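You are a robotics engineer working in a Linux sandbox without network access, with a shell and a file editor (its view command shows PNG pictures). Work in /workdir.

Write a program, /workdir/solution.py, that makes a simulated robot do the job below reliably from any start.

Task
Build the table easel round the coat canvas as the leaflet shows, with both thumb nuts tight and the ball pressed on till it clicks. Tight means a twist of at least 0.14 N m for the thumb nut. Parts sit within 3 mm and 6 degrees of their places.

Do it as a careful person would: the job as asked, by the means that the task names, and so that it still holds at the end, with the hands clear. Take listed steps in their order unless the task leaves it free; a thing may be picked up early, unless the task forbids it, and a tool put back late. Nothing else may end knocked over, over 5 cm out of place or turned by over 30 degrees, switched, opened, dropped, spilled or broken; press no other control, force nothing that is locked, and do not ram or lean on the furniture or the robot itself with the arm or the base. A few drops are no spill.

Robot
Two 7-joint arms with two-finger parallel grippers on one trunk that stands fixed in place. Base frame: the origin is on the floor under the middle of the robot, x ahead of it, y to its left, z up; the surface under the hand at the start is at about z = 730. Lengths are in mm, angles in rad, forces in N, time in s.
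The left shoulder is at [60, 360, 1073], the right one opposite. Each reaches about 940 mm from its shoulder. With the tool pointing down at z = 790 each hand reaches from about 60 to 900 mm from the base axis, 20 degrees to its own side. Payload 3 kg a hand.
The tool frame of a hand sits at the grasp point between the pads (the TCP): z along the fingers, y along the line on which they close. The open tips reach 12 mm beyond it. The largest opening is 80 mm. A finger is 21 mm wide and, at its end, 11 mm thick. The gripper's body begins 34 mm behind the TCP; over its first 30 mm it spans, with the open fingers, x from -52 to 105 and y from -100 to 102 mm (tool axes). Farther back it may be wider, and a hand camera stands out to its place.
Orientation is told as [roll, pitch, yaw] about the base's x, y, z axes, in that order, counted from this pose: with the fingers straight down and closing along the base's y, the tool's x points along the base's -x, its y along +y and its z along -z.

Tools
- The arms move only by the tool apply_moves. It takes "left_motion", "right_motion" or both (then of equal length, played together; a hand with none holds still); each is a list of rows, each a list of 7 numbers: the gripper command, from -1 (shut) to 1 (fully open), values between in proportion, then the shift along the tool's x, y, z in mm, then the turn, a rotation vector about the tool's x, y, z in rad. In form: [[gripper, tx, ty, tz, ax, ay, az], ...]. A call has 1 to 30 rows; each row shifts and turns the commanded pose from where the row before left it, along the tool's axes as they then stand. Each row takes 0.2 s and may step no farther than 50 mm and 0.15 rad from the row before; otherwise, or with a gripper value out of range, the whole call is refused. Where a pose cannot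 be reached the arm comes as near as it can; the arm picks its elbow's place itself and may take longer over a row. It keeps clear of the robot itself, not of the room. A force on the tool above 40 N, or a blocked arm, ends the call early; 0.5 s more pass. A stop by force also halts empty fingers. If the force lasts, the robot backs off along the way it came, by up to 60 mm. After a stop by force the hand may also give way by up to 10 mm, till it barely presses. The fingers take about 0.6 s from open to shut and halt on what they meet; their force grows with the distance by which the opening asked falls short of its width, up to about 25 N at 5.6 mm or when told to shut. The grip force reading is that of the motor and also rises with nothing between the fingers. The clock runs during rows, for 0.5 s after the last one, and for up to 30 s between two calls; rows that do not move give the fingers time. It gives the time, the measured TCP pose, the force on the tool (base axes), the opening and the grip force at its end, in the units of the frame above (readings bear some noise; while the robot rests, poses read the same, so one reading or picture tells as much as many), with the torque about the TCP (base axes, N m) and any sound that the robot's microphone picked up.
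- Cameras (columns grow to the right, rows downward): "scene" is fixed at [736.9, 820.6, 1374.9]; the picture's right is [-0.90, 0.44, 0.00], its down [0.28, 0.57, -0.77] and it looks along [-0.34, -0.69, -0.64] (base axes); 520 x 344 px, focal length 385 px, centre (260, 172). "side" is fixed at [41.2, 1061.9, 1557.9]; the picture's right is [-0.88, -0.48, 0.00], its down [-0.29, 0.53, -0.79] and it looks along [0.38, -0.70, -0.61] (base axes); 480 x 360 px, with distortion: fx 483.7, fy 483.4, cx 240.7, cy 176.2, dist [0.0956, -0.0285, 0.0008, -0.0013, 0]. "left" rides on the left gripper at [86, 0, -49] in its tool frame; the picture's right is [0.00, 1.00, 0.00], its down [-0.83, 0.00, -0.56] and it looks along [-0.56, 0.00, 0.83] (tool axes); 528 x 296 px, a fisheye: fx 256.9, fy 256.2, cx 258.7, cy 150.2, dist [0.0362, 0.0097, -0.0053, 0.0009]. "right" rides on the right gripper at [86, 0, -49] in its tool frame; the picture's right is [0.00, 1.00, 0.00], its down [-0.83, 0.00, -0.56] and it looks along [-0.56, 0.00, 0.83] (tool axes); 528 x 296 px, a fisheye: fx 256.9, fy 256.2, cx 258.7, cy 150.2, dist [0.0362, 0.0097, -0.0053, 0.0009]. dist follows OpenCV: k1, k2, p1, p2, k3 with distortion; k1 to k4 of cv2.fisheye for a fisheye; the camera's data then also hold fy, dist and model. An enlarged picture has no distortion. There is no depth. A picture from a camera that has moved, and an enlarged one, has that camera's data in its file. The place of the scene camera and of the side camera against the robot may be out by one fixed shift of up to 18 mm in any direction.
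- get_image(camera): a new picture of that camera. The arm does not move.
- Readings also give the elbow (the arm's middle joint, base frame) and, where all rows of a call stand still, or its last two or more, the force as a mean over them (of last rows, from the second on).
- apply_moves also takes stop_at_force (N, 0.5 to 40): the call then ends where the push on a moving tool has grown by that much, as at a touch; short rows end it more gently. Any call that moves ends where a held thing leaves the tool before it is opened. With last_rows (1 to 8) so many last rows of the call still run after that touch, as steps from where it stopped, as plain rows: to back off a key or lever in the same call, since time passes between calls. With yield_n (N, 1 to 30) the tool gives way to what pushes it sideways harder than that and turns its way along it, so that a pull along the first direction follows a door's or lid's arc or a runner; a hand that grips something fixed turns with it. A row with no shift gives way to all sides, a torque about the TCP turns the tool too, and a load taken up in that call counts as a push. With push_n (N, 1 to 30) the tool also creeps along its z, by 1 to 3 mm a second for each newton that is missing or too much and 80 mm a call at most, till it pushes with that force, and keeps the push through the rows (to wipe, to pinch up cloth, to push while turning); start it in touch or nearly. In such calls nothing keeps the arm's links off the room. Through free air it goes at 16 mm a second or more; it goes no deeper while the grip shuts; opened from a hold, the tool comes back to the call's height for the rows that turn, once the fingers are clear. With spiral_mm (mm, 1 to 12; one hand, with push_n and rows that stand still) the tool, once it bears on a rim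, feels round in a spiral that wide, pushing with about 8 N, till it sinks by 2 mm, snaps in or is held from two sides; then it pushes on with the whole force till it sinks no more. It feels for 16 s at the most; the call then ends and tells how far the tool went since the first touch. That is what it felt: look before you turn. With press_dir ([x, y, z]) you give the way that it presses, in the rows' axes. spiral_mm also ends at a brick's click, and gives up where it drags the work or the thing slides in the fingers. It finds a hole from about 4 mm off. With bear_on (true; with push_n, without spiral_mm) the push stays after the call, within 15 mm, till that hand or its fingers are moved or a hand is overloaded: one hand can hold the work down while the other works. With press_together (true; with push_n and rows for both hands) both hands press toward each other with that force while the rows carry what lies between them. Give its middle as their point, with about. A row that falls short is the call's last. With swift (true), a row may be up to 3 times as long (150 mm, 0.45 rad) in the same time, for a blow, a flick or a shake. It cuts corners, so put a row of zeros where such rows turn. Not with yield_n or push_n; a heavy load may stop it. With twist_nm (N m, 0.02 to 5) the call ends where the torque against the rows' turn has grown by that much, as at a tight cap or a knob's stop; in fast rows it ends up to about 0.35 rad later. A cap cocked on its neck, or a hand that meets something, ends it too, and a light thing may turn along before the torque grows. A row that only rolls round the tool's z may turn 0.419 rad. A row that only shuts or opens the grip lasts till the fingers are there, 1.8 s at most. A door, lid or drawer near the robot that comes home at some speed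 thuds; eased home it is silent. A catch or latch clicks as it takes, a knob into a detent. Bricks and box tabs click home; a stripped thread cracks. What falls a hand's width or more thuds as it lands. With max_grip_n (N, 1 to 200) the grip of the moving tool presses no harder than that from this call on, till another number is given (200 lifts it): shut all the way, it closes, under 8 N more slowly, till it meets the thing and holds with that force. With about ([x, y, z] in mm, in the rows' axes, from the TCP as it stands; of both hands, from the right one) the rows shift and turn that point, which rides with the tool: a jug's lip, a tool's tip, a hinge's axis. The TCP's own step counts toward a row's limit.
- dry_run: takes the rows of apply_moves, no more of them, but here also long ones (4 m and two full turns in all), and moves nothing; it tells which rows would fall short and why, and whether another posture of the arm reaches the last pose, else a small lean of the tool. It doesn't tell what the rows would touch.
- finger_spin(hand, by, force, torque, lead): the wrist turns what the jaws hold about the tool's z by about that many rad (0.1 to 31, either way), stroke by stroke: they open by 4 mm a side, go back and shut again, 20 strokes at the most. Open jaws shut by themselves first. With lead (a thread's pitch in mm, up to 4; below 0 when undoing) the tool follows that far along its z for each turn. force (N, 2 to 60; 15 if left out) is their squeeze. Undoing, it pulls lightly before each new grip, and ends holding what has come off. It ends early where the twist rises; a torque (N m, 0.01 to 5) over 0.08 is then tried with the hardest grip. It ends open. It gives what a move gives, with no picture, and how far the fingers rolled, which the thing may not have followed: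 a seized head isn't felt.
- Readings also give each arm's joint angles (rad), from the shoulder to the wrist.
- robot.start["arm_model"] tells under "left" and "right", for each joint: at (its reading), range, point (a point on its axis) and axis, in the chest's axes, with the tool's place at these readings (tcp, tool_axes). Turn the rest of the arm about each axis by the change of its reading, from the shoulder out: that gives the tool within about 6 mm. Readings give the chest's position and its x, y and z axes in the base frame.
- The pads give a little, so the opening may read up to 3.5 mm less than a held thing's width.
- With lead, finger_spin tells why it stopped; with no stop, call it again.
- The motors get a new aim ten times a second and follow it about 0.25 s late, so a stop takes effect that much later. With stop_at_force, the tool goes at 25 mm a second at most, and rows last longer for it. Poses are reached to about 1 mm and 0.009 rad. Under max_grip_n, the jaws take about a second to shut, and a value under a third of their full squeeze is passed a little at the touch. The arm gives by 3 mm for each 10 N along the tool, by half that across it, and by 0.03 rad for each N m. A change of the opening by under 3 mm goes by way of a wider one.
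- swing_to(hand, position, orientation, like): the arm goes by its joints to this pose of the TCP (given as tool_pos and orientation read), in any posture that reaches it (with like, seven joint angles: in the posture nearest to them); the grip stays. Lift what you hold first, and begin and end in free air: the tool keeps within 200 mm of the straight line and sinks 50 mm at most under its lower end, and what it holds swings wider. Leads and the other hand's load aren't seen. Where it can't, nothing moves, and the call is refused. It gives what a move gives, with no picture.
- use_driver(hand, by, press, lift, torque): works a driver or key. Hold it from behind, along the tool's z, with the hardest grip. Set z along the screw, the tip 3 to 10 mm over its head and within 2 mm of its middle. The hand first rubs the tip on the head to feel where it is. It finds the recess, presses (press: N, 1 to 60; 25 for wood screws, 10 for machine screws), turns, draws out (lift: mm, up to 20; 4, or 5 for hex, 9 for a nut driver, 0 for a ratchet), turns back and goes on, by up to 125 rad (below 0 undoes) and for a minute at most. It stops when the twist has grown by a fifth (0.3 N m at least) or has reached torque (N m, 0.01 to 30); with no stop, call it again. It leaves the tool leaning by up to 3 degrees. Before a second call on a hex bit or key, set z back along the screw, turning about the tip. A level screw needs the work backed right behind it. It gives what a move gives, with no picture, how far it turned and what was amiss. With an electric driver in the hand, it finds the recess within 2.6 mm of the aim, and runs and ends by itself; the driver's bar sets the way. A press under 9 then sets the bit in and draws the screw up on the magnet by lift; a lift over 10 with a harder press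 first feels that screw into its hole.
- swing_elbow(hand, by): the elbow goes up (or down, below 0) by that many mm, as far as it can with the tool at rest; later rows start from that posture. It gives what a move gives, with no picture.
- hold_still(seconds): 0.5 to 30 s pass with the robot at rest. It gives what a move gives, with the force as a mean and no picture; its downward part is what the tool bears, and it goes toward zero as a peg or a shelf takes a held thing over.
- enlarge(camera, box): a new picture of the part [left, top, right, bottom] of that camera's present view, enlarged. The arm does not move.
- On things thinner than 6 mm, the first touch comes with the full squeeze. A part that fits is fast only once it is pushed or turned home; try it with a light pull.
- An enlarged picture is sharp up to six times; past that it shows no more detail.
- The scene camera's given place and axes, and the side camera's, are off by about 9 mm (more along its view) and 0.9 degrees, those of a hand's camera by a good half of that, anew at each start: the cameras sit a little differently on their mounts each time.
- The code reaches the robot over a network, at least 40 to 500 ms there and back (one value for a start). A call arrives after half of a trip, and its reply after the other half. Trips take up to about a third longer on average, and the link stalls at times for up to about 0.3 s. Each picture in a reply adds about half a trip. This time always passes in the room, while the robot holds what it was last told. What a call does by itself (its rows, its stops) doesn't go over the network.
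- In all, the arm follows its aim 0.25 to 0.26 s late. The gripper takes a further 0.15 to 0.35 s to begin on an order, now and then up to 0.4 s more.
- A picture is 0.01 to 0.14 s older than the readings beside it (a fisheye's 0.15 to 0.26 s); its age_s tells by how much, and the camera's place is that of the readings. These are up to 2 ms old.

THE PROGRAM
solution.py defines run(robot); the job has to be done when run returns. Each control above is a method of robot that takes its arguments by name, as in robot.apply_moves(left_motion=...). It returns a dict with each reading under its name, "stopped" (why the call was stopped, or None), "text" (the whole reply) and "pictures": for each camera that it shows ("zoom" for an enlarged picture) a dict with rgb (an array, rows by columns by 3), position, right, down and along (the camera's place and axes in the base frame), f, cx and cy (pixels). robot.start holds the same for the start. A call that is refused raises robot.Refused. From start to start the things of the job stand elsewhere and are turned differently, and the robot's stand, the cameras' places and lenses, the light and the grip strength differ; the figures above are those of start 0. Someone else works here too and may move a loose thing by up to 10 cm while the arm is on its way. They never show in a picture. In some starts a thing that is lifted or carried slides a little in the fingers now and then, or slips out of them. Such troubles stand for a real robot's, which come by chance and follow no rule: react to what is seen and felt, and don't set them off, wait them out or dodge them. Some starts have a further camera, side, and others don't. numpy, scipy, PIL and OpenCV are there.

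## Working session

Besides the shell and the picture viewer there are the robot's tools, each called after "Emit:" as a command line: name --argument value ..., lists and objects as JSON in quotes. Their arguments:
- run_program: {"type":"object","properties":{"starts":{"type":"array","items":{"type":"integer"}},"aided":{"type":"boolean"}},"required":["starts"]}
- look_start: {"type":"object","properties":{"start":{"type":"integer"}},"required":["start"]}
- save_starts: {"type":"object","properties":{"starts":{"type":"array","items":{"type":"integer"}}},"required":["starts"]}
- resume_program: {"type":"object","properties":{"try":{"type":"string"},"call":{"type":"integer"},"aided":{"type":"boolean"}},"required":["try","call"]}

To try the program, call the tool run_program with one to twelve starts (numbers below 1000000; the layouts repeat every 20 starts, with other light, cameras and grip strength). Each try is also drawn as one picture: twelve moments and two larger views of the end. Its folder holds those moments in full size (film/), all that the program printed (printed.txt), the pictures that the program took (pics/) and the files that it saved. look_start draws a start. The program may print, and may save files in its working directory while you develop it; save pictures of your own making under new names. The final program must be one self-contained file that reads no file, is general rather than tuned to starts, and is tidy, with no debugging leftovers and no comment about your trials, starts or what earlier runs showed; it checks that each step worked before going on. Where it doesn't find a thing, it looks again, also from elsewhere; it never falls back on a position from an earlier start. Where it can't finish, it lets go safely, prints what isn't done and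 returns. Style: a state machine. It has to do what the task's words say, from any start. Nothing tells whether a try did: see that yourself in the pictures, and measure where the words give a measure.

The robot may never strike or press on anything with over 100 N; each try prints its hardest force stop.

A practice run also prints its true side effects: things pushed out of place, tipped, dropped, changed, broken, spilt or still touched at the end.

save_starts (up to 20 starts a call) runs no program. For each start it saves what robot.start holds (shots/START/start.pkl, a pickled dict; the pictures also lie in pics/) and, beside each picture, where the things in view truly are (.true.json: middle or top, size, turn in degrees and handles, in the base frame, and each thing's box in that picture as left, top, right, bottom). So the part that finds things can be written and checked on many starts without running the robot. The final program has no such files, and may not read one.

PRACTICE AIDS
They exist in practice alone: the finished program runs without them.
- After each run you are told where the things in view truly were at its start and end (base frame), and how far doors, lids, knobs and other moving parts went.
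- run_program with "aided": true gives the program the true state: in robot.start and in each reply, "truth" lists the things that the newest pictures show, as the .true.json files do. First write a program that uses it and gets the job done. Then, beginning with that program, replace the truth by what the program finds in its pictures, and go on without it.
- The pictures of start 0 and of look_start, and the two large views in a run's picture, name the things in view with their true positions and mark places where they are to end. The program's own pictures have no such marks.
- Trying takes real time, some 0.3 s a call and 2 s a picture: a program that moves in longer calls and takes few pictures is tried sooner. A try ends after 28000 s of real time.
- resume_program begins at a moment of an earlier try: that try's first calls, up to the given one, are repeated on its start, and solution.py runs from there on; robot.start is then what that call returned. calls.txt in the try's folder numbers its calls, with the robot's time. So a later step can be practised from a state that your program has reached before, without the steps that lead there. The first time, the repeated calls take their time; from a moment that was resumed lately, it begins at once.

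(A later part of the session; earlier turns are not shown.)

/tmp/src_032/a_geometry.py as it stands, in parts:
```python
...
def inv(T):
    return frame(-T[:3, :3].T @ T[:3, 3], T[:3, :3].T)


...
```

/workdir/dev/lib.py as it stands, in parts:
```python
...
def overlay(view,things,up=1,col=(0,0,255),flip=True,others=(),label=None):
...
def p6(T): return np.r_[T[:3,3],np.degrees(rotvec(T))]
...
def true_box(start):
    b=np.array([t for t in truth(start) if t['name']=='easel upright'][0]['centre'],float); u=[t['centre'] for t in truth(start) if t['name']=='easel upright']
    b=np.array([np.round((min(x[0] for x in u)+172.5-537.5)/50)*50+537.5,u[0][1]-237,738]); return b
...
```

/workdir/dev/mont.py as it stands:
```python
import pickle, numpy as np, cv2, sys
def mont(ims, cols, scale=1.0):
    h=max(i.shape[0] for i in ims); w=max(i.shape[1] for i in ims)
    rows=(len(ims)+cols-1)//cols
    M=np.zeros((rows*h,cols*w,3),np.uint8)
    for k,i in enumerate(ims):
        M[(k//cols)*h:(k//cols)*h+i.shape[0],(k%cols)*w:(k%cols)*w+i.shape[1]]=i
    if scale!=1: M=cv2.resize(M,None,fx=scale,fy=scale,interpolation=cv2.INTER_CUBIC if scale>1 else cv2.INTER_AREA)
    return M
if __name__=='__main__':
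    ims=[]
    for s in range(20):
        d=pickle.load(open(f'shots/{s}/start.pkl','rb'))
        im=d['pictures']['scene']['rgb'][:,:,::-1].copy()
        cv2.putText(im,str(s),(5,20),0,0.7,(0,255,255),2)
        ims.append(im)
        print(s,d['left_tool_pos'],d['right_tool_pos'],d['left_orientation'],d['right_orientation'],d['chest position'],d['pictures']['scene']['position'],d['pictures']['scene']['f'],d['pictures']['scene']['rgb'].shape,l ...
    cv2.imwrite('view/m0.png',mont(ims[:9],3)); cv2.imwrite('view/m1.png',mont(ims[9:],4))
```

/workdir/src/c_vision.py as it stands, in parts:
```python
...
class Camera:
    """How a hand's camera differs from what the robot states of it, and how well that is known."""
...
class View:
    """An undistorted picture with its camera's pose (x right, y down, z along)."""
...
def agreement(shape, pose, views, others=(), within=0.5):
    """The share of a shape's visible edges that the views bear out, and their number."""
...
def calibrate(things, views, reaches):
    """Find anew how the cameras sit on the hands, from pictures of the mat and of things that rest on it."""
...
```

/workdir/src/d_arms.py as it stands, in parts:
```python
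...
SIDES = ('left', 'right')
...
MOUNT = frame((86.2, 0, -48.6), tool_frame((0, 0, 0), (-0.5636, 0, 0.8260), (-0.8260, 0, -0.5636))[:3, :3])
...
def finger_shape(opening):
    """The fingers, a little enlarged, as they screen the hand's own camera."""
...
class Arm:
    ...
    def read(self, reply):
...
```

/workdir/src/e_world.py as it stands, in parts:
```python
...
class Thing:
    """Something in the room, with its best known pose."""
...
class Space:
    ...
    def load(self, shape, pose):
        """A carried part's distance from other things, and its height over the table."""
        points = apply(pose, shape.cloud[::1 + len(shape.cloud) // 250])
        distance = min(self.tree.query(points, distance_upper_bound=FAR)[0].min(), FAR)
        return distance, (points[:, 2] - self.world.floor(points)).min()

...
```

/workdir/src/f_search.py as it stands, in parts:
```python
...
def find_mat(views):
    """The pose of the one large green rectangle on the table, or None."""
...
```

```bash
cd /workdir; cat dev/lib.py dev/fake.py dev/seg.sh dev/lg.sh; cat build.py; ls dev; head -c 3000 runs/037_start63/log.txt
```

```text
import glob,pickle,sys,time
sys.path.insert(0,'/workdir/dev')
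from mont import mont
for _f in sorted(glob.glob('/workdir/src/*.py')): exec(compile(open(_f).read(),_f,'exec'))
np.set_printoptions(precision=2,suppress=True,linewidth=160)
def overlay(view,things,up=1,col=(0,0,255),flip=True,others=(),label=None):
    im=view.rgb[:,:,::-1].copy()
    if up!=1: im=cv2.resize(im,None,fx=up,fy=up,interpolation=cv2.INTER_CUBIC)
    for sh,T in things:
        p,px,n=visible_edges(sh,T,view,others)
        for q in px: cv2.circle(im,tuple(int(round(((v+0.5)*up-0.5)*16)) for v in q),14,col,-1,cv2.LINE_AA,4)
    if flip: im=im[::-1,::-1].copy()
    if label: cv2.putText(im,label,(5,20),0,0.6,(0,255,255),2)
    return im
def p6(T): return np.r_[T[:3,3],np.degrees(rotvec(T))]
def edge_report(sh,T,views,reach=1.2):
    """per straight edge: 3D offset of the real edge from the model's"""
    acc={}
    for v in views:
        p,px,n=visible_edges(sh,T,v)
        if not len(p): continue
        sc=v.scale(apply(T,sh.centre)); off,st=nearest_edges(v,px,n,reach*sc)
        r=pixel_rates(v,apply(T,p),n)@T[:3,:3]/sc
        for i in range(len(p)):
            j=np.flatnonzero((sh.points==p[i]).all(1))
            if not len(j): continue
            t=np.abs(sh.tangents[j[0]])
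            if t.max()<0.99999: continue
            key=tuple('*' if t[a]>0.5 else round(float(p[i,a]),1) for a in range(3))
            acc.setdefault(key,[]).append((*r[i],off[i]/sc,st[i]))
    out=[]
    for k,a in sorted(acc.items(),key=lambda x:str(x[0])):
        a=np.array(a)
        if a[:,4].sum()<5: continue
        s=robust_step(a[:,:3],a[:,3],a[:,4],0.25,np.eye(3)*0.3,np.zeros(3))
        out.append('('+' '.join('*' if k[i]=='*' else f'{k[i]:g}{s[i]:+.1f}' for i in range(3))+')')
    print(' '.join(out))
NAMES={'upright':'easel upright','ledge':'easel ledge','rail':'head rail','mast':'easel mast','drawer':'pencil drawer','clamp':'canvas clamp','ball':'ball finial','peg':'brass peg','nut':'thumb nut','pot':'blue water pot','brush':'short red brush','box':'easel box','canvas':'coat canvas'}
def load_world(run):
    T,C=pickle.load(open(run+'/world.pkl','rb')); w=World()
    for k,P in T: w.add(k,P)
    w.mat=w.things[0]; cams={}
    for s,(o,st) in zip(SIDES,C): cams[s]=Camera(); cams[s].offset=o; cams[s].stretch=st
    return w,cams
def load_views(run,cams=None):
    out=[]; cams=cams or {s:Camera() for s in SIDES}
    for tag,side,p,arms in pickle.load(open(run+'/log.pkl','rb')):
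        v=View(p,cams[side]); v.side=side; v.tag=tag
        v.screens=[((finger_shape if s==side else hand_shape)(round(o)),T) for s,(T,o) in zip(SIDES,arms)]
        out.append(v)
    return out
def vs_truth(s,kind,P):
    c=apply(P,SHAPES[kind].centre)
    t=min([t for t in truth(s) if t['name']==NAMES[kind]],key=lambda t:np.linalg.norm(t['centre']-c))
    return c-t['centre'],np.degrees(np.arccos((P[:3,:3]@(Y if kind=='brush' else Z))[2])),t['tilt']
import json,os
def truth(start):
    out=[]
    for f in ('side','left','right','scene'):
        fn=f'/workdir/shots/{start%20}/pics/000_{f}.true.json'
        if os.path.exists(fn):
            for t in json.load(open(fn))['things']:
                if not any(t['name']==o['name'] and t['centre']==o['centre'] for o in out): out.append(t)
    return out

LIE=rot(np.pi/2*X)
def kit(b):
    def lying(kind,c): return Thing(kind,frame(b+c,LIE)@frame(-SHAPES[kind].centre))
    return [Thing('mat',frame(b+(-47.5,0,0))),Thing('box',frame(b)),lying('upright',(-172.5,237,15)),lying('upright',(-120.5,237,15)),lying('mast',(87.5,236,17)),Thing('canvas',frame(b+(82.5,-275,0))),Thing('brush',frame(b+(5.5,-225,13)))]
def true_box(start):
    b=np.array([t for t in truth(start) if t['name']=='easel upright'][0]['centre'],float); u=[t['centre'] for t in truth(start) if t['name']=='easel upright']
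    b=np.array([np.round((min(x[0] for x in u)+172.5-537.5)/50)*50+537.5,u[0][1]-237,738]); return b
_p6=p6
exec(compile(open('/workdir/dev/harness.py').read(),'harness','exec'))
def note(*a): print(*a)
def snap(*a,**k): pass
def ck(run,pat): return _load(sorted(glob.glob(f'/workdir/runs/{run}*/ck/*{pat}*'))[0])
def snapped(run,pat): return _load(sorted(glob.glob(f'/workdir/runs/{run}*/snap/*{pat}*.pkl'))[0])
def sub_fit(sh,T,views,sel,reach=1.5,radial=None,others=()):
    """3D shift (+ radius change) of the selected edge points"""
    d=np.zeros(4)
    for reach in (2.0,1.2,0.8,0.6):
        J=[];r=[];w=[]
        for v in views:
            p,px,n=visible_edges(sh,T,v,others)
            k=sel(p)
            if k.sum()<3: continue
            p=p[k]; n=n[k]; rad=radial(p) if radial else 0*p
            W=apply(T,p+d[:3]+d[3]*rad); px=v.project(W); sc=v.scale(W.mean(0))
            off,st=nearest_edges(v,px,n,max(reach*sc,1.5)); ra=pixel_rates(v,W,n)@T[:3,:3]/sc
            J.append(np.c_[ra,(ra*rad).sum(1)]); r.append(off/sc); w.append(st)
        if not J: return None
        d=d+robust_step(np.vstack(J),np.concatenate(r),np.concatenate(w),0.4*reach,np.eye(4)*0.15,d)
    return d.round(2),sum(len(x) for x in r)
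def all_views(run,lo=0,hi=9999,tags=('ALIGN','CONFIRM','VERIFY','nut')):
    out=[]
    cks=sorted(glob.glob(f'/workdir/runs/{run}*/ck/*'))
    for f in sorted(glob.glob(f'/workdir/runs/{run}*/snap/*.pkl')):
        n=int(os.path.basename(f)[:4])
        if lo<=n<=hi and any(t in f for t in tags):
            views,th=_load(f); b=_load([c for c in cks if int(os.path.basename(c)[:4])>=n][0])
            for v in views:
                v.side=0 if len(v.screens[0][0].solids)==8 else 1; v.n=n
                v.others=[(t.shape,t.pose) for t in b.world.things if t.kind not in('mat','room','box','leaflet')]
            out+=views
    return out

def crop(v,things,P,k=9,h=220,others=()):
    k=k/v.scale(P); im=overlay(v,things,up=k,flip=False,others=others); c=(v.project(P)*k).astype(int)
    return np.pad(im,((h,h),(h,h),(0,0)))[c[1]:c[1]+2*h,c[0]:c[0]+2*h][::-1,::-1]
exec(open('/workdir/dev/lib.py').read())
class Fake:
    class Refused(Exception): pass
    def __init__(s): s.n=0
    def bind(s,b,pic):
        s.b=b; s.pic=pic; s.st={a.side:dict(T=a.pose.copy(),q=a.q.copy(),o=a.opening) for a in b.rig.arms}
    def reply(s):
        r={'stopped':None,'text':'clock: 1'}; s.n+=1
        for k,v in s.st.items():
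            r.update({k+'_tool_pos':v['T'][:3,3],k+'_orientation':Rotation.from_matrix(v['T'][:3,:3]@TOOL_DOWN).as_euler('xyz'),k+'_joint angles':v['q'],k+'_ft_force':np.random.normal(0,.6,3),k+'_moment':np.random.normal(0,.025,3),k+'_opening':v['o']})
        return r
    def arm(s,k): return s.b.rig.arms[SIDES.index(k)]
    def apply_moves(s,**k):
        for side in SIDES:
            for row in k.get(side+'_motion',()):
                v=s.st[side]; v['T']=v['T']@frame(row[1:4],rot(row[4:])); v['q']=s.arm(side).chain.solve(v['T'],v['q'])[0][0]
                if row[0]>-1: v['o']=40*(row[0]+1)
        return s.reply()
    def swing_to(s,hand,position,orientation,like):
        s.st[hand].update(T=frame(position,Rotation.from_euler('xyz',orientation).as_matrix()@TOOL_DOWN),q=np.array(like)); return s.reply()
    def hold_still(s,seconds): return s.reply()
    def enlarge(s,camera,box):
        C=s.st[camera]['T']@MOUNT
        return {'pictures':{'zoom':dict(rgb=s.pic,position=C[:3,3],right=C[:3,0],down=C[:3,1],along=C[:3,2],f=600,cx=264,cy=264)}}
def fake(run,pat):
    r=Fake(); b=_load(sorted(glob.glob(f'/workdir/runs/{run}*/ck/*{pat}*'))[0],r); r.bind(b,np.random.randint(100,110,(528,528,3)).astype(np.uint8))
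    for k,v in dict(misses=0,doubted=None).items(): vars(b).setdefault(k,v)
    if not isinstance(b.doubts,Counter): b.doubts=Counter()
    b.rig.clicked=False
    for a in b.rig.arms: a.moment=np.zeros(3)
    return b
#!/bin/bash
# seg.sh RUN 'from regex' 'to regex' 'grep regex' [n] [width]
awk "/$2/{f=1} /$3/{if(f)exit} f" /workdir/runs/$1/log.txt | sed -e 's/array(//g; s/\])/]/g; s/np.float64//g; s/  */ /g; s/\[ /[/g; s/ \]/]/g; s/ cpu.*//; s/ [0-9]*s\]/]/; s/\b0\./\./g; s/\(\.[0-9][0-9]\)[0-9]*/\1/g' | grep -E "${4:-.}" | head -${5:-40} | cut -c1-${6:-180}
#!/bin/bash
# lg.sh RUN [grep-pattern] [width]: compact log
f=/workdir/runs/$1/log.txt; [ -f $f ] || f=$(ls /workdir/runs/$1*/log.txt)
sed -e 's/array(//g; s/\])/]/g; s/np.float64//g; s/  */ /g; s/\[ /[/g; s/ \]/]/g; s/ cpu.*//; s/ [0-9]*s\]/]/; s/\b0\./\./g' $f | grep -E "${2:-.}" | cut -c1-${3:-230}
"""build.py -> final solution.py ; build.py dev [key=value ...] -> with harness (stop=regex, resume=ckfile, state=, script=)"""
import glob,sys,json,re,os
text='\n\n'.join(open(f).read() for f in sorted(glob.glob('/workdir/src/*.py')))
if sys.argv[1:]:
    text+='\n\n'+open('/workdir/dev/harness.py').read(); cfg={'resume':{}}
    for a in sys.argv[2:]:
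        k,v=a.split('=',1)
        if k=='resume':
            run,pat=v.split(':'); f=sorted(glob.glob(f'/workdir/runs/{run}*/ck/*{pat}*'))
            f=f[0]; cfg['resume'][re.search(r'start(\d+)',f).group(1)]=f; print('try',f.split('/')[3],'call',int(os.path.basename(f).split('_')[0]),os.path.basename(f))
        else: cfg[k]='/workdir/'+v if k=='script' else v
    json.dump(cfg,open('/workdir/dev/cfg.json','w'))
else: text=''.join(l for l in text.splitlines(True) if not l.rstrip().endswith('# dev'))
compile(text,'solution.py','exec')
open('/workdir/solution.py','w').write(text)
print(len(text.splitlines()),'lines')
__pycache__
cal008.pkl
cfg.json
collect.py
ed.py
ex.py
fake.py
harness.py
l16.pkl
lg.sh
lib.py
meas.py
meas2.py
mont.py
r16.pkl
s_canvas.py
seg.sh
showlog.py
t1.py
t_ball.py
t_ball2.py
t_cal.py
t_canvas.py
t_close.py
t_dims.py
t_hole.py
t_meet.py
t_meet2.py
t_meet3.py
t_moved.py
t_plan.py
t_search.py
t_upto.py
t_wide.py
x_fine.py
x_land.py
x_meet.py
x_probe.py
x_swing.py
x_touch.py
x_track.py
x_yield.py
[0 0s] == - SURVEY cpu 5 real 0 mem 120
[35 36s] fixed [605.27 123.87 741.19   0.    -0.     0.4 ] 1 12
[83 124s] hole 0.0 [ 0.  0. -1.]
[83 124s] hole 0.0 [ 0.  0. -1.]
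[90 163s] hole 0.0 [ 0.  0. -1.]
[90 163s] hole 0.0 [ 0.  0. -1.]
[96 176s] hole 0.0 [ 0.  0. -1.]
[96 176s] hole 0.0 [ 0.48 -0.86  0.2 ]
[117 222s] hole 0.0 [ 0.  0. -1.]
[117 222s] world [598.34 123.15 739.41  -0.     0.     0.22] [647.01 125.16 739.49  -0.    -0.    -0.17] ['peg', 'nut', 'nut', 'ball', 'pot', 'brush'] [array([ 1.51,  4.32, 10.24,  0.46, -0.79, -0.07]), array([  0.4 , -21.28,  -1.82,  -4.23,  -0.51,   0.94])]
[117 222s] == - FORESEE cpu 110 real 641 mem 321
[117 222s] errands []
[117 222s] == - NEXT_STEP cpu 127 real 670 mem 321
[117 222s] == right_upright FIND cpu 127 real 670 mem 321
[129 258s] lay flat upright 1.76 -1.46 (0.73, 0.7)
[135 266s] lay flat upright 1.72 15.95 (0.81, 0.79)
[141 273s] lay flat upright 0.58 8.7 (0.6, 0.58)
[141 273s] part [517.48 441.54 756.53  90.01  -0.34  -0.35] plan direct left 0.3 0.48 grip [  0.    -2.64  85.   -76.58 -76.58 -64.26] z [ 0.    0.17 -0.98] 30
[141 273s] == right_upright PICK cpu 137 real 714 mem 321
[148 288s] last look [ 0.84  1.4  -0.67  0.18 -0.12 -0.11] 0.78 148
[151 294s] closed 13.0 14 [-0.05  0.41 -0.31 -0.03 -0.13 -0.18] [ 0.4 -0.2  0.3]
[152 296s] == right_upright CARRY cpu 137 real 725 mem 321
[152 296s] route direct 0.18 z [-0.03 -0.98 -0.17] x [ 0.14 -0.17  0.98] 24 0
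[156 303s] == right_upright ALIGN cpu 137 real 729 mem 321
[170 322s] in hand [-17.79  -0.42   6.74   0.1    1.09   0.52] 0.43
[171 322s] box [-1.92  2.28 -0.01 -0.   -0.    0.1 ] 0.33 1890
[171 322s] TROUBLE the box is no longer where it was
[171 322s] == right_upright RECOVER cpu 140 real 755 mem 321
[179 338s] == right_upright CARRY cpu 142 real 770 mem 321
[179 338s] route direct 1.38 z [-0.03 -0.98 -0.19] x [ 0.14 -0.19  0.97] 24 0
[180 342s] == right_upright ALIGN cpu 142 real 772 mem 321
[192 359s] in hand [ 0.96 -0.02 -4.24  0.01 -0.83 -0.06] 0.35
[193 359s] box [-1.78  0.45  0.    0.    0.   -0.17] 0.5 1953
[193 359s] easel [641.71 127.13 739.49   0.     0.    -0.43] [array([-0.1 ,  0.02, -0.  ]), array([-0.03, -0.05, -0.  ]), array([-0.06,  0.01,  0.01]), array([ 0.15,  0.01, -0.02]), array([ 0.14, -0.  , -0.04])]
[193 359s] joint [ 0.09 -0.39 -0.24  0.09 -0.08  0.31] supports [array([0., 0., 0., 0., 0., 0.])]
[193 359s] TROUBLE the right upright is not seen to lie squarely in the fingers
[193 359s] == right_upright RECOVER cpu 145 real 797 mem 321
[193 359s] == right_upright CARRY cpu 145 real 797 mem 321
[193 359s] route direct 2.58 z [-0.04 -0.98 -0.17] x [ 0.15 -0.18  0.97] 24 0
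[194 362s] == right_upright ALIGN cpu 145 real 798 mem 321
[205 374s] in hand [-0.01 -0.03 -1.55  0.12 -2.94  0.75] 0.36
[206 374s] box [-0.37  0.73  0.01  0.   -0.    0.86] 0.38 2058
[206 374s] easel [640.89 128.25 739.49   0.     0.    -0.01] [array([-0.06,  0.04, -0.01]), array([0.01, 0.02, 0.01]), array([0.23, 0.12, 0.01]), array([-0.08,  0.  ,
```

```bash
cd /workdir; cat dev/harness.py; cat runs/037_start63/pics/015_zoom.json; echo; head -50 runs/037_start63/calls.txt | cut -c1-170; ls runs/037_start63/snap | head; sed -n 1,80p src/b_parts.py
```

```text
import resource,pickle,json,os,sys,time,types,traceback,glob
np.set_printoptions(precision=2,suppress=True,linewidth=200)
_D=types.SimpleNamespace(n=0,clock=0.0,log=None,stop=None,t0=time.time(),last=None)
def p6(T): return np.r_[T[:3,3],np.degrees(rotvec(T))].round(2)
def note(*a):
    _D.troubles=getattr(_D,'troubles',0)+(a[0]=='TROUBLE')
    a=[tuple(round(float(y),2) for y in x) if isinstance(x,tuple) and all(isinstance(y,(int,float,np.number)) for y in x) else round(float(x),2) if isinstance(x,(float,np.floating)) else x for x in a]
    with open('log.txt','a') as f: print(f'[{_D.n} {_D.clock:.0f}s]',*a,file=f)
def snap(tag,views,things,others=()):
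    ims=[]
    for view in views:
        im=view.rgb[:,:,::-1].copy()
        for sh,T in things:
            for q in visible_edges(sh,T,view,[o for o in others if o[1] is not T])[1]: cv2.circle(im,tuple(int(round(v*16)) for v in q),14,(0,0,255),-1,cv2.LINE_AA,4)
        ims.append(cv2.resize(im[::-1,::-1],(528,528)))
    if ims:
        os.makedirs('snap',exist_ok=True); cv2.imwrite(f'snap/{_D.n:04d}_{tag}.jpg',np.hstack(ims),[1,92])
        for v in views: v._cache={}
        _dump((views,[(next(k for k,s in SHAPES.items() if s is sh),T) for sh,T in things if any(s is sh for s in SHAPES.values())]),f'snap/{_D.n:04d}_{tag}.pkl')
class _Spy:
    def __init__(s,robot): s._r=robot; s.Refused=robot.Refused; s.start=robot.start
    def __getattr__(s,name):
        f=getattr(s._r,name)
        def call(**k):
            _D.n+=1
            if time.time()-_D.t0>_D.real+200: print('capped'); raise _Stop()
            try: r=f(**k)
            except s.Refused as e: note('REFUSED',name,e); raise
            _D.clock=r.get('clock',_D.clock); _D.last=r
            with open('replies.txt','a') as o:
                print(_D.n,name,{a:(f'{len(b)} rows' if a.endswith('motion') else b) for a,b in k.items()},' | '.join(l for l in r.get('text','').split('\n') if not any(w in l for w in('elbow','chest'))),file=o)
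            return r
        return call
class _P(pickle.Pickler):
    def persistent_id(s,o):
        if isinstance(o,_Spy): return ('robot',)
        if isinstance(o,State): return ('state',o.name)
        if isinstance(o,type) and globals().get(o.__name__) is o and o.__module__==State.__module__: return ('class',o.__name__)
        if isinstance(o,Shape):
            for k,v in SHAPES.items():
                if v is o: return ('shape',k)
            if len(o.solids)==8: return ('fingers',int(round(2*(np.abs(o.solids[0][:,1]).max()-12))))
            if len(o.solids)==len(hand_boxes(10)[0]): return ('hand',int(round(2*np.abs(o.solids[0][:,1]).min())))
        return None
class _Any:
    def __new__(c,*a): return object.__new__(c)
def _dump(o,fn):
    with open(fn,'wb') as f: _P(f).dump(o)
def _load(fn,robot=None):
    class U(pickle.Unpickler):
        def persistent_load(s,p):
            return robot if p[0]=='robot' else State[p[1]] if p[0]=='state' else globals().get(p[1],_Any) if p[0]=='class' else SHAPES[p[1]] if p[0]=='shape' else finger_shape(p[1]) if p[0]=='fingers' else hand_shape(p[1])
    return U(open(fn,'rb')).load()
class _Stop(Exception): pass
def checkpoint(b):
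    os.makedirs('ck',exist_ok=True); name=b.step.name.replace(' ','_') if b.step else '-'
    for v in b.views or (): v._cache={}
    st=b.rig.start; b.rig.start=None; _dump(b,f'ck/{_D.n:04d}_{name}_{b.state.name}.pkl'); b.rig.start=st
    note('==',name,b.state.name,f'cpu {time.process_time():.0f} real {time.time()-_D.t0:.0f} mem {resource.getrusage(0).ru_maxrss//1000}')
    if _D.troubles>=_D.most or _D.clock>_D.cap or time.time()-_D.t0>_D.real: print('capped'); raise _Stop()
    if _D.stop and re.search(_D.stop,f'{name} {b.state.name}') and _D.n>_D.n0: raise _Stop()
import re,ctypes
def _one_thread():
        for n in ('scipy_openblas_set_num_threads64_','scipy_openblas_set_num_threads'):
            try: getattr(ctypes.CDLL(l),n)(1)
            except Exception: pass
_one_thread()
def run(robot):
    cv2.setNumThreads(1)
    cfg=json.load(open('/workdir/dev/cfg.json')); _D.stop=cfg.get('stop'); _D.most=int(cfg.get('most',99)); _D.cap=float(cfg.get('cap',2600)); _D.real=float(cfg.get('real',4000)); spy=_Spy(robot); _D.n0=0
    try:
        if robot.start.get('clock',1)>0.5:
            start=re.search(r'start(\d+)',os.getcwd()).group(1); fn=cfg['resume'][start]
            b=_load(fn,spy); _D.n=_D.n0=int(os.path.basename(fn).split('_')[0]); note('resumed',fn)
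            for k in [k for k,v in vars(b).items() if hasattr(Builder,k) or isinstance(v,_Any)]: delattr(b,k)
            for k,v in vars(Builder(types.SimpleNamespace(start=pickle.load(open(f'/workdir/shots/{int(start)%20}/start.pkl','rb'))))).items():
                if k not in vars(b): setattr(b,k,v)
            if cfg.get('state'): b.state=State[cfg['state']]
        else: b=Builder(spy)
        start=re.search(r'start(\d+)',os.getcwd()).group(1)
        if cfg.get('skip'+start): STEPS[:]=[s for s in STEPS if not re.search(cfg['skip'+start],s.name)]
        if cfg.get('script'): exec(open(cfg['script']).read(),{**globals(),'b':b})
        else: b.run(); checkpoint(b)
    except _Stop: print('stopped as asked')
    except Exception: note(traceback.format_exc()); print(traceback.format_exc()[-600:])
{"position": [366.8, 302.0, 1196.5], "right": [0.0008, 1.0, 0.0013], "down": [0.8878, -0.0013, 0.4602], "along": [0.4602, 0.0008, -0.8878], "f": 439.5, "cx": 487.1, "cy": 366.7, "age_s": 0.207}
1 1.2 s apply_moves
2 2.6 s apply_moves
3 4.7 s swing_to
4 6.2 s swing_to
5 7.4 s hold_still
6 7.6 s enlarge
7 7.8 s enlarge
8 8.0 s enlarge
9 8.1 s enlarge
10 11.8 s swing_to
11 13.0 s swing_to
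12 14.2 s hold_still
13 14.3 s enlarge
14 14.5 s enlarge
15 16.7 s swing_to
16 17.9 s hold_still
17 18.0 s enlarge
18 18.2 s enlarge
19 19.8 s swing_to
20 21.0 s hold_still
21 21.1 s enlarge
22 21.2 s enlarge
23 23.9 s swing_to
24 26.6 s swing_to
25 27.8 s hold_still
26 27.9 s enlarge
27 28.1 s enlarge
28 31.2 s swing_to
29 32.4 s hold_still
30 32.5 s enlarge
31 32.8 s enlarge
32 35.0 s swing_to
33 36.3 s hold_still
34 36.4 s enlarge
35 36.6 s enlarge
36 62.4 s swing_to
37 63.6 s hold_still
38 63.6 s enlarge
39 65.8 s swing_to
40 67.0 s hold_still
41 67.1 s enlarge
42 70.3 s swing_to
43 71.5 s hold_still
44 71.6 s enlarge
45 73.7 s swing_to
46 74.9 s hold_still
47 75.0 s enlarge
48 77.7 s swing_to
49 79.8 s swing_to
50 82.0 s swing_to
0148_pick.jpg
0148_pick.pkl
0193_ALIGN.jpg
0193_ALIGN.pkl
0206_ALIGN.jpg
0206_ALIGN.pkl
0219_ALIGN.jpg
0219_ALIGN.pkl
0348_ALIGN.jpg
0348_ALIGN.pkl
# ---------------------------------------------------------------------------
# The kit. Each part's axes are those of the built easel: x to its back, z up.
# ---------------------------------------------------------------------------

DECK = 36.0                                            # top of the box over the mat
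SOCKETS = frame((29.3, 0, 60.3), rot(8 * DEG * Y))     # between the two mouths; the easel leans back
POST_Y = 50.0
RING = (-49.8, -62.0)
CLIP_X, CLIP_Y = -56.5, (-6.0, 40.0)
SLOT_Z = (8.0, 31.0)
MAT_HALF, MAT_THICKNESS = np.array([170.0, 350.0]), 8.0
TABLE = np.array([(-210.0, -915.0), (490.0, 435.0)])   # its corners, from the middle of the mat
PAGE = turn(30 * DEG * Y)                              # how the leaflet leans
PEG_HOLE, SHOULDER, STUD_TOP = 35.7, 138.0, 166.0      # over an upright's foot
PEG_PIN = 17.5
BALL_MIDDLE = 11.8


def make_box():
    s = Shape(4.0).block((-77.5, 77.5), (-90, 90), (0, DECK), base=False)
    s.add(Shape(3.0).block((-16, 16), (-75, 75), (-25, 0), base=False), SOCKETS)
    s.step = 2.5
    s.rectangle(-77.5, (-29, 29), SLOT_Z)
    s.lathe([(21.2, DECK), (21.2, DECK + 6.5)], (*RING, 0))
    s.circle((*RING, DECK + 6.5), 17.3).circle((*RING, DECK + 6.5), 21.2)
    for y, side in itertools.product(CLIP_Y, (-1, 1)):
        across, (middle, inner, lip, outer) = (y - 4, y + 4), CLIP_X + side * np.array([0, 6, 8.5, 11.8])
        s.block((middle, outer), across, (DECK, DECK + 7), edges='')
        s.block((inner, outer), across, (DECK, DECK + 13), edges='')
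        s.block((lip, outer), across, (DECK, DECK + 16), edges='').rectangle((lip, outer), across, DECK + 16)
        for edge in across:
            s.line((outer, edge, DECK), (outer, edge, DECK + 16))
    return s.done()


def make_upright():
    s = Shape().block((-7, 7), (-7, 7), (1.5, SHOULDER), base=False)
    s.block((-5.5, 5.5), (-5.5, 5.5), (0, 1.5), edges='').rectangle((-5.5, 5.5), (-5.5, 5.5), 0)
    s.step = 1.5
    s.lathe([(2.55, SHOULDER), (2.55, STUD_TOP - 1), (1.6, STUD_TOP)])
    return s.circle((-7, 0, PEG_HOLE), 2.8, X).circle((7, 0, PEG_HOLE), 2.8, X).done()


def make_ledge():
    s = Shape().block((-38, 13), (-72, 72), (0, 12)).block((-38, -32.3), (-72, 72), (12, 16.7), base=False)
    s.block((-12.8, -8.5), (-38, 38), (12, 16.7), base=False)
    for y in (-POST_Y, POST_Y):
        s.rectangle((-7.5, 7.5), (y - 7.5, y + 7.5), 12)
    return s.done()


def make_rail():
    s = Shape().block((-13, 13), (-65, 65), (0, 18)).rectangle((-5.5, 5.5), (-9.5, 9.5), 18)
    return s.circle((0, -POST_Y, 18), 3.5).circle((0, POST_Y, 18), 3.5).done()


def make_mast():
    s = Shape().block((-5, 5), (-9, 9), (0, 88), edges='z').lathe([(3.5, 88), (3.5, 96.5), (2.2, 98)])
    return s.rectangle((-3.5, 3.5), (-7.5, 7.5), 0).rectangle((-4, 4), (-8, 8), 88).done()


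def make_clamp():
    s = Shape(2.0).block((-37, 11), (-22, 22), (0, 16)).block((-37, -33), (-22, 22), (-6, 0))
    return s.rectangle((-5.5, 5.5), (-9.5, 9.5), 16).done()


def make_drawer():
    s = Shape().block((0, 118.5), (-28, 28), (0, 3), edges='')
    for x, y in (((0, 6), (-28, 28)), ((113, 118.5), (-28, 28)), ((0, 118.5), (-28, -24)), ((0, 118.5), (24, 28))):
        s.block(x, y, (0, 22), edges='')
    s.rectangle((0, 118.5), (-28, 28), 0).rectangle((0, 118.5), (-28, 28), 22).rectangle((6, 113), (-24, 24), 22)
    for x, y in itertools.product((0, 118.5), (-28, 28)):
        s.line((x, y, 0), (x, y, 22))
    s.step = 1.5
    s.lathe([(3.3, 0), (3.3, 7)], (0, 0, 11), -X)
    return s.lathe([(5, 6.5), (6.1, 7.6), (6.1, 12.8), (4.8, 14)], (0, 0, 11), -X).done()


def make_peg():
    s = Shape(1.5).lathe([(1.5, 0), (2.6, 1.9), (2.6, PEG_PIN)])
```

```bash
cd /workdir; cat > dev/surv.py <<'EOF'
exec(open('/workdir/dev/lib.py').read())
from PIL import Image
def survey_views(run):
    d=glob.glob(f'/workdir/runs/{run}')[0]
    calls=[(int(l.split()[0]),l.split("'camera': '")[1].split("'")[0]) for l in open(d+'/replies.txt') if l.split()[1]=='enlarge']
    pics=sorted(glob.glob(d+'/pics/*_zoom.png'),key=lambda f:int(os.path.basename(f).split('_')[0]))
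    log=open(d+'/log.txt').read()
    nfixed=int(re.findall(r'\[(\d+) \d+s\] fixed',log)[-1])
    cams={s:Camera() for s in SIDES}; out=[]
    for (n,side),f in list(zip(calls,pics))[:60]:
        p=json.load(open(f[:-3]+'json')); p['rgb']=np.array(Image.open(f).convert('RGB'))
        v=View(p,cams[side]); v.side=side; v.n=n; v.screens=[(finger_shape(80),v.given@inv(MOUNT))]
        out.append(v)
    first=out[:4]; sweep=[v for v in out[4:] if v.n<=nfixed]; rest=[v for v in out if v.n>nfixed][:14]
    return cams,first,sweep,rest
EOF
cat > /tmp/t1.py <<'EOF'
exec(open('/workdir/dev/surv.py').read())
cams,first,sweep,rest=survey_views('037_start63')
pose=find_mat(first); print(p6(pose), len(sweep),len(rest))
mat=Thing('mat',pose)
ims=[overlay(v,[(mat.shape,pose)],label=v.side) for v in sweep]
ims=[cv2.resize(i,(400,400)) for i in ims]
cv2.imwrite('/workdir/view/a.png',np.vstack([np.hstack(ims[:4]),np.hstack(ims[4:8]),np.hstack(ims[8:12])]))
for r in (16, 12, 10, 8, 6, 4, 3, 2):
    calibrate([mat],sweep,(r,)); print(r,p6(mat.pose),[p6(c.offset) for c in cams.values()],[round(agreement(mat.shape,mat.pose,[v for v in sweep if v.side==s],(),1.5)[0],2) for s in SIDES])
EOF
OPENBLAS_NUM_THREADS=1 python3 /tmp/t1.py; sed -n 80,160p src/b_parts.py
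```

```text
[600. 132. 738.   0.   0.   0.] 12 14
16 [598.56 136.15 741.92  -0.     0.     0.68] [array([ 1.35,  3.55,  5.93,  0.32,  0.34, -0.37]), array([-0.13, -2.64, -9.7 , -0.74,  0.69,  1.18])] [np.float64(0.71), np.float64(0.31)]
12 [600.36 134.63 741.61  -0.     0.     0.74] [array([-0.83,  5.54,  7.49,  0.43,  0.49, -0.49]), array([ 4.09, -4.69, -9.34, -1.25,  0.1 ,  1.28])] [np.float64(0.71), np.float64(0.27)]
10 [600.8  130.98 741.81  -0.     0.     0.71] [array([-2.52,  7.75,  7.12,  0.62,  0.37, -0.53]), array([ 6.64, -7.  , -8.97, -1.64, -0.5 ,  1.04])] [np.float64(0.78), np.float64(0.3)]
8 [602.83 128.28 741.67  -0.     0.     0.77] [array([-3.97,  9.11,  8.24,  0.6 ,  0.31, -0.63]), array([ 8.49, -8.76, -8.13, -2.15, -0.93,  0.81])] [np.float64(0.75), np.float64(0.31)]
6 [605.67 126.51 741.72  -0.     0.     0.73] [array([-5.48, 11.67,  9.36,  0.59,  0.27, -0.61]), array([  9.94, -11.39,  -7.63,  -2.78,  -1.25,   0.76])] [np.float64(0.77), np.float64(0.32)]
4 [607.55 125.67 741.04  -0.     0.     0.65] [array([-6.23, 12.94, 10.82,  0.57,  0.25, -0.55]), array([ 10.55, -12.47,  -7.17,  -3.08,  -1.4 ,   0.83])] [np.float64(0.76), np.float64(0.34)]
3 [608.95 124.86 740.73  -0.     0.     0.56] [array([-7.02, 13.98, 11.65,  0.54,  0.22, -0.48]), array([ 10.89, -13.29,  -6.96,  -3.29,  -1.52,   0.9 ])] [np.float64(0.78), np.float64(0.33)]
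2 [609.38 124.61 740.19  -0.     0.     0.46] [array([-7.03, 14.06, 12.29,  0.52,  0.18, -0.42]), array([ 10.71, -13.35,  -6.65,  -3.28,  -1.5 ,   0.95])] [np.float64(0.78), np.float64(0.33)]
    s = Shape(1.5).lathe([(1.5, 0), (2.6, 1.9), (2.6, PEG_PIN)])
    return s.lathe([(6, PEG_PIN), (6.35, PEG_PIN + 0.4), (6.35, 37.2), (4.8, 39)]).done()


def make_nut():
    s = Shape(1.5).lathe([(6.4, 0), (7, 0.6), (7, 3.8)]).lathe([(10.6, 3.8), (11.7, 4.9), (11.7, 12.9), (10.6, 14)])
    return s.circle((0, 0, 14), 3.3).circle((0, 0, 0), 3.3).done()


def make_ball():
    a = np.radians(np.arange(-56, 89, 16))
    s = Shape(1.5).lathe(np.column_stack([11.9 * np.cos(a), BALL_MIDDLE + 11.9 * np.sin(a)]))
    return s.lathe([(7.5, 0), (7.5, 3)]).circle((0, 0, 0), 3.7).done()


def make_pot():
    s = Shape(2.0).lathe([(16.5, 0), (17.05, 27.8)]).lathe([(17.4, 27.8), (17.4, 30)])
    return s.circle((0, 0, 30), 15.7).circle((0, 0, 30), 17.4).done()


def make_brush():
    s = Shape(2.0).lathe([(2.8, -60), (4.5, -42), (5, -25), (5, 20), (3.8, 40)], axis=Y)
    return s.lathe([(3.8, 40), (3.6, 48), (0.6, 60)], axis=Y).done()


def make_canvas():
    return Shape(5.0).block((-8, 8), (-50, 50), (0, 150)).done()


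def make_mat():
    """The work mat with its grey rests; the origin is the middle of its top."""
    (x, y), s = MAT_HALF, Shape(8.0)
    s.rectangle((-x, x), (-y, y), 0)
    for side in (-1, 1):
        s.block((-x, x), (side * y - side, side * y), (-MAT_THICKNESS, 0), edges='')
        s.block((side * x - side, side * x), (-y, y), (-MAT_THICKNESS, 0), edges='')
    s.step = 4.0
    s.block((-16, 6), (-313, -229), (0, 20), base=False)
    for y in (-140, -170):
        s.block((101, 137), (y - 4, y + 4), (0, 7), base=False)
    for x in (117.5, 142.5):
        s.block((x - 4, x + 4), (-310, -240), (0, 16), base=False)
    for x, y in (*itertools.product((-125, -73), (202, 290)), (135, 210), (135, 270), (53, -205), (53, -251)):
        s.block((x - 12, x + 12), (y - 4, y + 4), (0, 8), edges='')
    for x, y in itertools.product((43.5, 62.5), (-205, -251)):
        s.block((x - 2.5, x + 2.5), (y - 4, y + 4), (8, 15), edges='')
    return s.lathe([(3, 0), (3, 8)], (-74, -299, 0)).done()


def make_leaflet():
    """The leaflet on its stand; the origin is on the table, under the middle of its lower edge."""
    page = Shape(10.0).block((0, 4), (-210, 210), (6, 306), edges='').rectangle(0, (-210, 210), (6, 306))
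    for z in (14.5, 102, 189, 276.5):
        page.line((0, -201, z), (0, 201, z))
    for y, z in ((-201.5, 14.5), (-121, 102), (-40.3, 14.5), (40.3, 102), (121, 14.5), (201.5, 14.5)):
        page.line((0, y, z), (0, y, 276.5))
    page.step = 3.0
    page.rectangle(0, (-158, -83), (23, 85))
    return Shape().add(page, PAGE).block((0, 190), (-210, 210), (0, 4), edges='').done(9.0)


def make_room():
    """The walls and the shelf round the table, in the mat's axes."""
    s = Shape().block((TABLE[1][0], TABLE[1][0] + 1), (TABLE[0][1], TABLE[1][1]), (0, 700), edges='')
    s.block((-400, TABLE[1][0]), (TABLE[0][1] - 1, TABLE[0][1]), (0, 700), edges='')
    return s.block((80, TABLE[1][0]), (TABLE[1][1] + 10, TABLE[1][1] + 200), (0, 700), edges='').done(30.0)


SHAPES = {'mat': make_mat(), 'leaflet': make_leaflet(), 'room': make_room(),
          'box': make_box(), 'upright': make_upright(), 'ledge': make_ledge(), 'rail': make_rail(),
          'mast': make_mast(), 'clamp': make_clamp(), 'drawer': make_drawer(), 'peg': make_peg(),
          'nut': make_nut(), 'ball': make_ball(), 'pot': make_pot(), 'brush': make_brush(),
          'canvas': make_canvas()}
```

View /workdir/view/a.png

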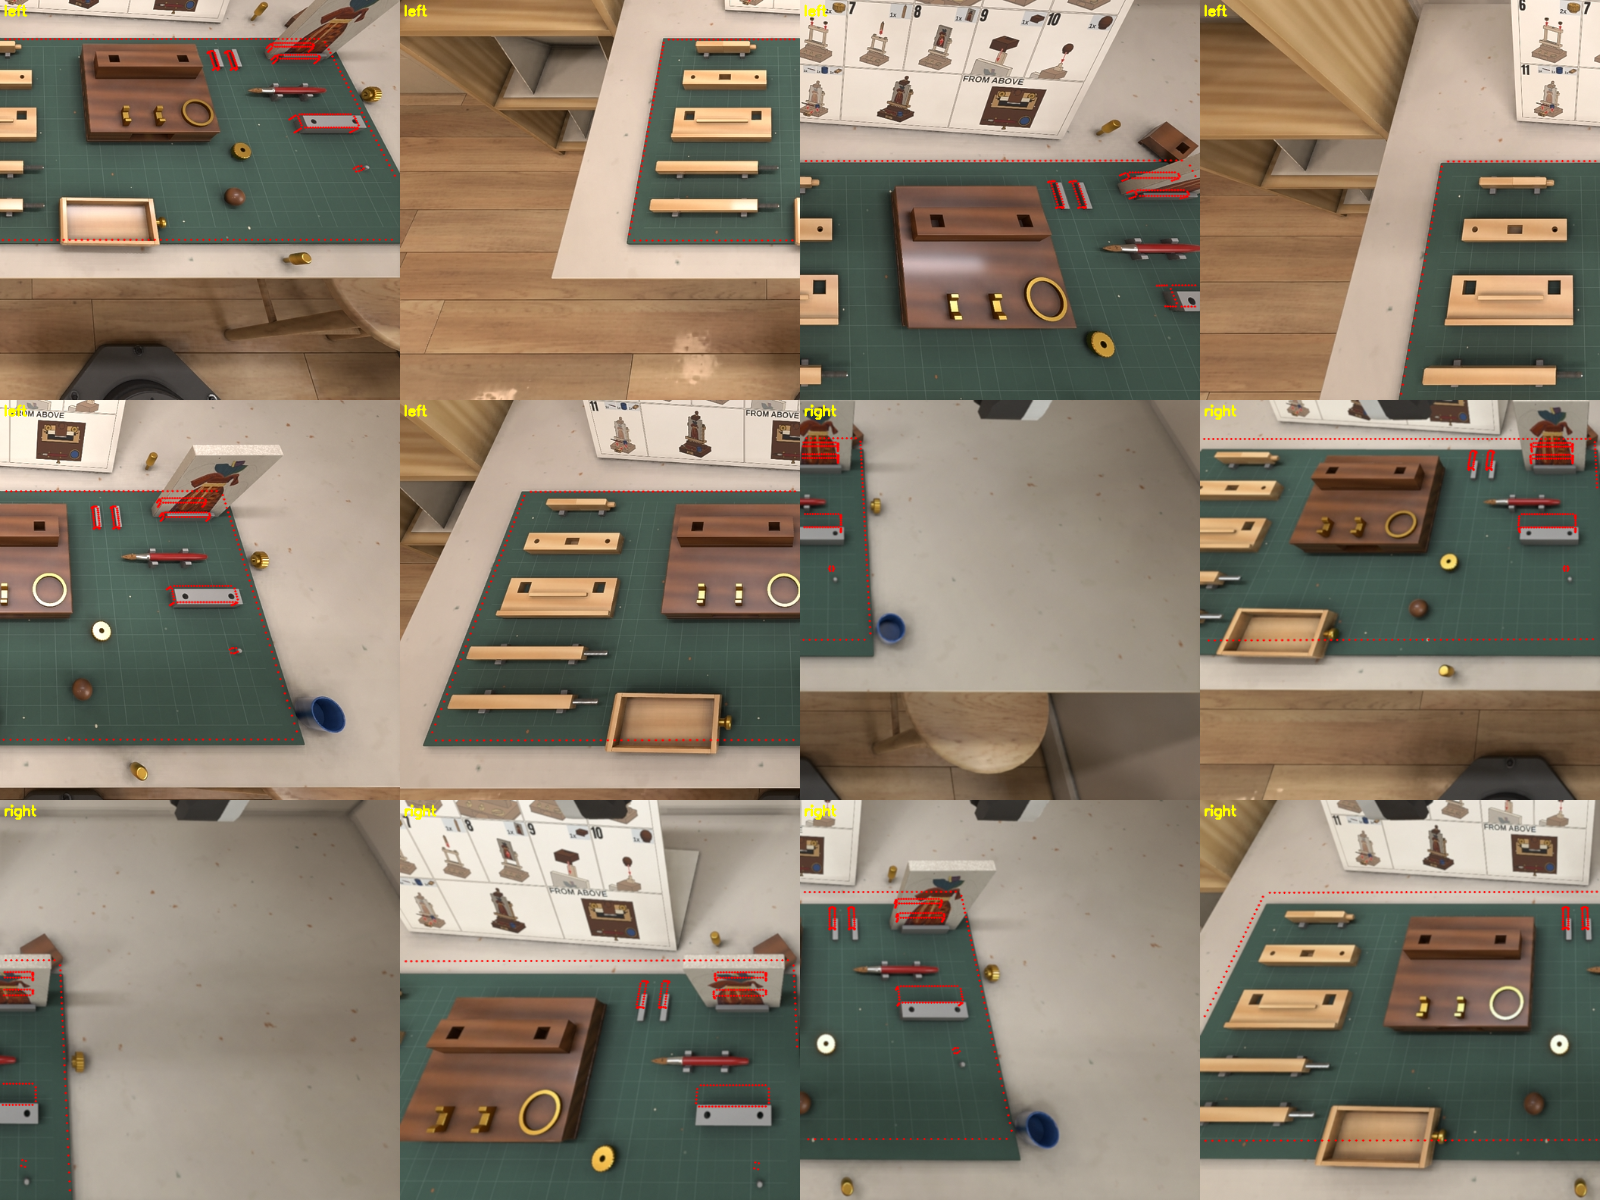

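```bash
cd /workdir; cat > /tmp/t1.py <<'EOF'
exec(open('/workdir/dev/surv.py').read())
runs=[os.path.basename(r) for r in sorted(glob.glob('/workdir/runs/*')) if os.path.exists(r+'/log.txt') and 'fixed' in open(r+'/log.txt').read()[:400] and os.path.exists(r+'/pics')]
print(len(runs))
for run in runs[int(sys.argv[1])::2]:
    try: cams,first,sweep,rest=survey_views(run)
    except Exception as e: print(run,'skip',e); continue
    sweep=sweep[:12]
    t=time.time()
    p0=find_mat(first)
    ps=[find_mat([v for v in sweep if v.side==s]) for s in SIDES]
    b=true_box(int(run.split('start')[1]))-(47.5,0,0)
    print(run,(p6(p0)-np.r_[b,0,0,0])[[0,1,5]],[None if p is None else (p6(p)-np.r_[b,0,0,0])[[0,1,5]] for p in ps],round(time.time()-t),flush=True)
EOF
(OPENBLAS_NUM_THREADS=1 python3 /tmp/t1.py 0 > /tmp/o0 &  OPENBLAS_NUM_THREADS=1 python3 /tmp/t1.py 1 > /tmp/o1; wait); cat /tmp/o0 /tmp/o1 | sed 's/array//g; s/  */ /g'
```

```text
39
031_start1 [0. 2. 0.] [([0., 2., 0.]), ([0., 2., 0.])] 4
031_start13 [-2. -4. 0.] [([-2., 2., 0.]), ([ 4., -4., 0.])] 5
031_start16 [ 4. -6. 0.] [([-2., 6., 0.]), ([10., -6., 0.])] 5
031_start18 [8. 4. 0.] [([ 2., 16., 0.]), ([8., 4., 0.])] 5
032_start21 [ 0. -4. 0.] [([6., 8., 0.]), ([ 0., -10., -2.])] 4
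032_start25 [ 6. 12. 0.] [([ 6., -6., 0.]), ([ 6., 12., 0.])] 4
032_start31 [2. 4. 0.] [([8., 4., 0.]), ([-4., 4., 0.])] 4
032_start33 [-8. -4. 0.] [([ 4., -4., 0.]), ([-8., -4., 0.])] 4
032_start35 [0. 2. 0.] [([0., 2., 0.]), ([0., 2., 0.])] 4
034_start40 [6. 6. 0.] [([6., 0., 0.]), ([0., 6., 0.])] 4
034_start44 [ 2. -8. 0.] [([-4., -2., 0.]), ([-4., 10., 0.])] 4
034_start47 [8. 2. 0.] [([ 2., -10., 0.]), ([8., 2., 0.])] 4
034_start49 [2. 2. 0.] [([8., 2., 0.]), ([-4., -4., 0.])] 4
034_start57 [2. 2. 0.] [([2., 2., 0.]), ([ 2., -4., 0.])] 4
037_start60 [6. 0. 0.] [([6., 0., 0.]), ([6., 0., 0.])] 6
037_start62 [ 2. -4. 0.] [([2., 2., 0.]), ([ 2., -4., 0.])] 4
037_start64 [8. 4. 0.] [([ 8., -8., 0.]), ([2., 4., 0.])] 4
037_start69 [ 2. -10. 0.] [([ -4., -10., 0.]), ([ 8., -10., 0.])] 6
037_start72 [8. 0. 0.] [([8., 0., 0.]), ([8., 6., 0.])] 5
037_start75 [0. 2. 2.] [([-12., -4., 0.]), ([12., 2., 0.])] 7
39
031_start11 [8. 4. 0.] [([2., 4., 0.]), ([2., 4., 0.])] 5
031_start14 [4. 4. 0.] [([-2., -2., 0.]), ([10., -2., 0.])] 5
031_start17 [2. 2. 0.] [([2., 8., 0.]), ([ 2., -4., 0.])] 5
031_start19 [8. 8. 0.] [([8., 2., 0.]), ([8., 2., 0.])] 5
032_start23 [ -2. -10. 0.] [([ -2., -10., 0.]), ([4., 2., 0.])] 4
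032_start30 [2. 4. 0.] [([ 2., 10., 0.]), ([-4., 4., 0.])] 5
032_start32 [-4. -6. 0.] [([-4., -6., 0.]), ([-4., 0., 0.])] 4
032_start34 [ 4. 10. 0.] [([ 4., 10., 0.]), ([-8., 10., 0.])] 4
032_start38 [ 8. -2. 0.] [([8., 4., 0.]), ([-4., -2., 0.])] 4
034_start42 [-4. -4. 0.] [([-10., -4., 0.]), ([ 2., -4., 0.])] 4
034_start46 [-4. 4. 0.] [([-4., 4., 0.]), ([8., 4., 0.])] 4
034_start48 [2. 4. 0.] [([-4., 4., 0.]), ([8., 4., 0.])] 4
034_start56 [4. 6. 0.] [([ 4., -6., 0.]), ([-2., 6., 0.])] 4
034_start59 [2. 2. 0.] [([2., 2., 0.]), ([2., 2., 0.])] 4
037_start61 [-6. -4. 0.] [([-6., -4., 0.]), ([-6., -4., 0.])] 4
037_start63 [10. 2. 0.] [([10., 8., 0.]), ([-8., -4., 0.])] 4
037_start65 [0. 0. 0.] [([0., 0., 0.]), ([0., 0., 0.])] 5
037_start70 [-4. 4. 0.] [([-10., 4., 0.]), ([8., 4., 0.])] 5
037_start74 [-2. 4. 0.] [([-2., 10., 0.]), ([4., 4., 0.])] 5
```

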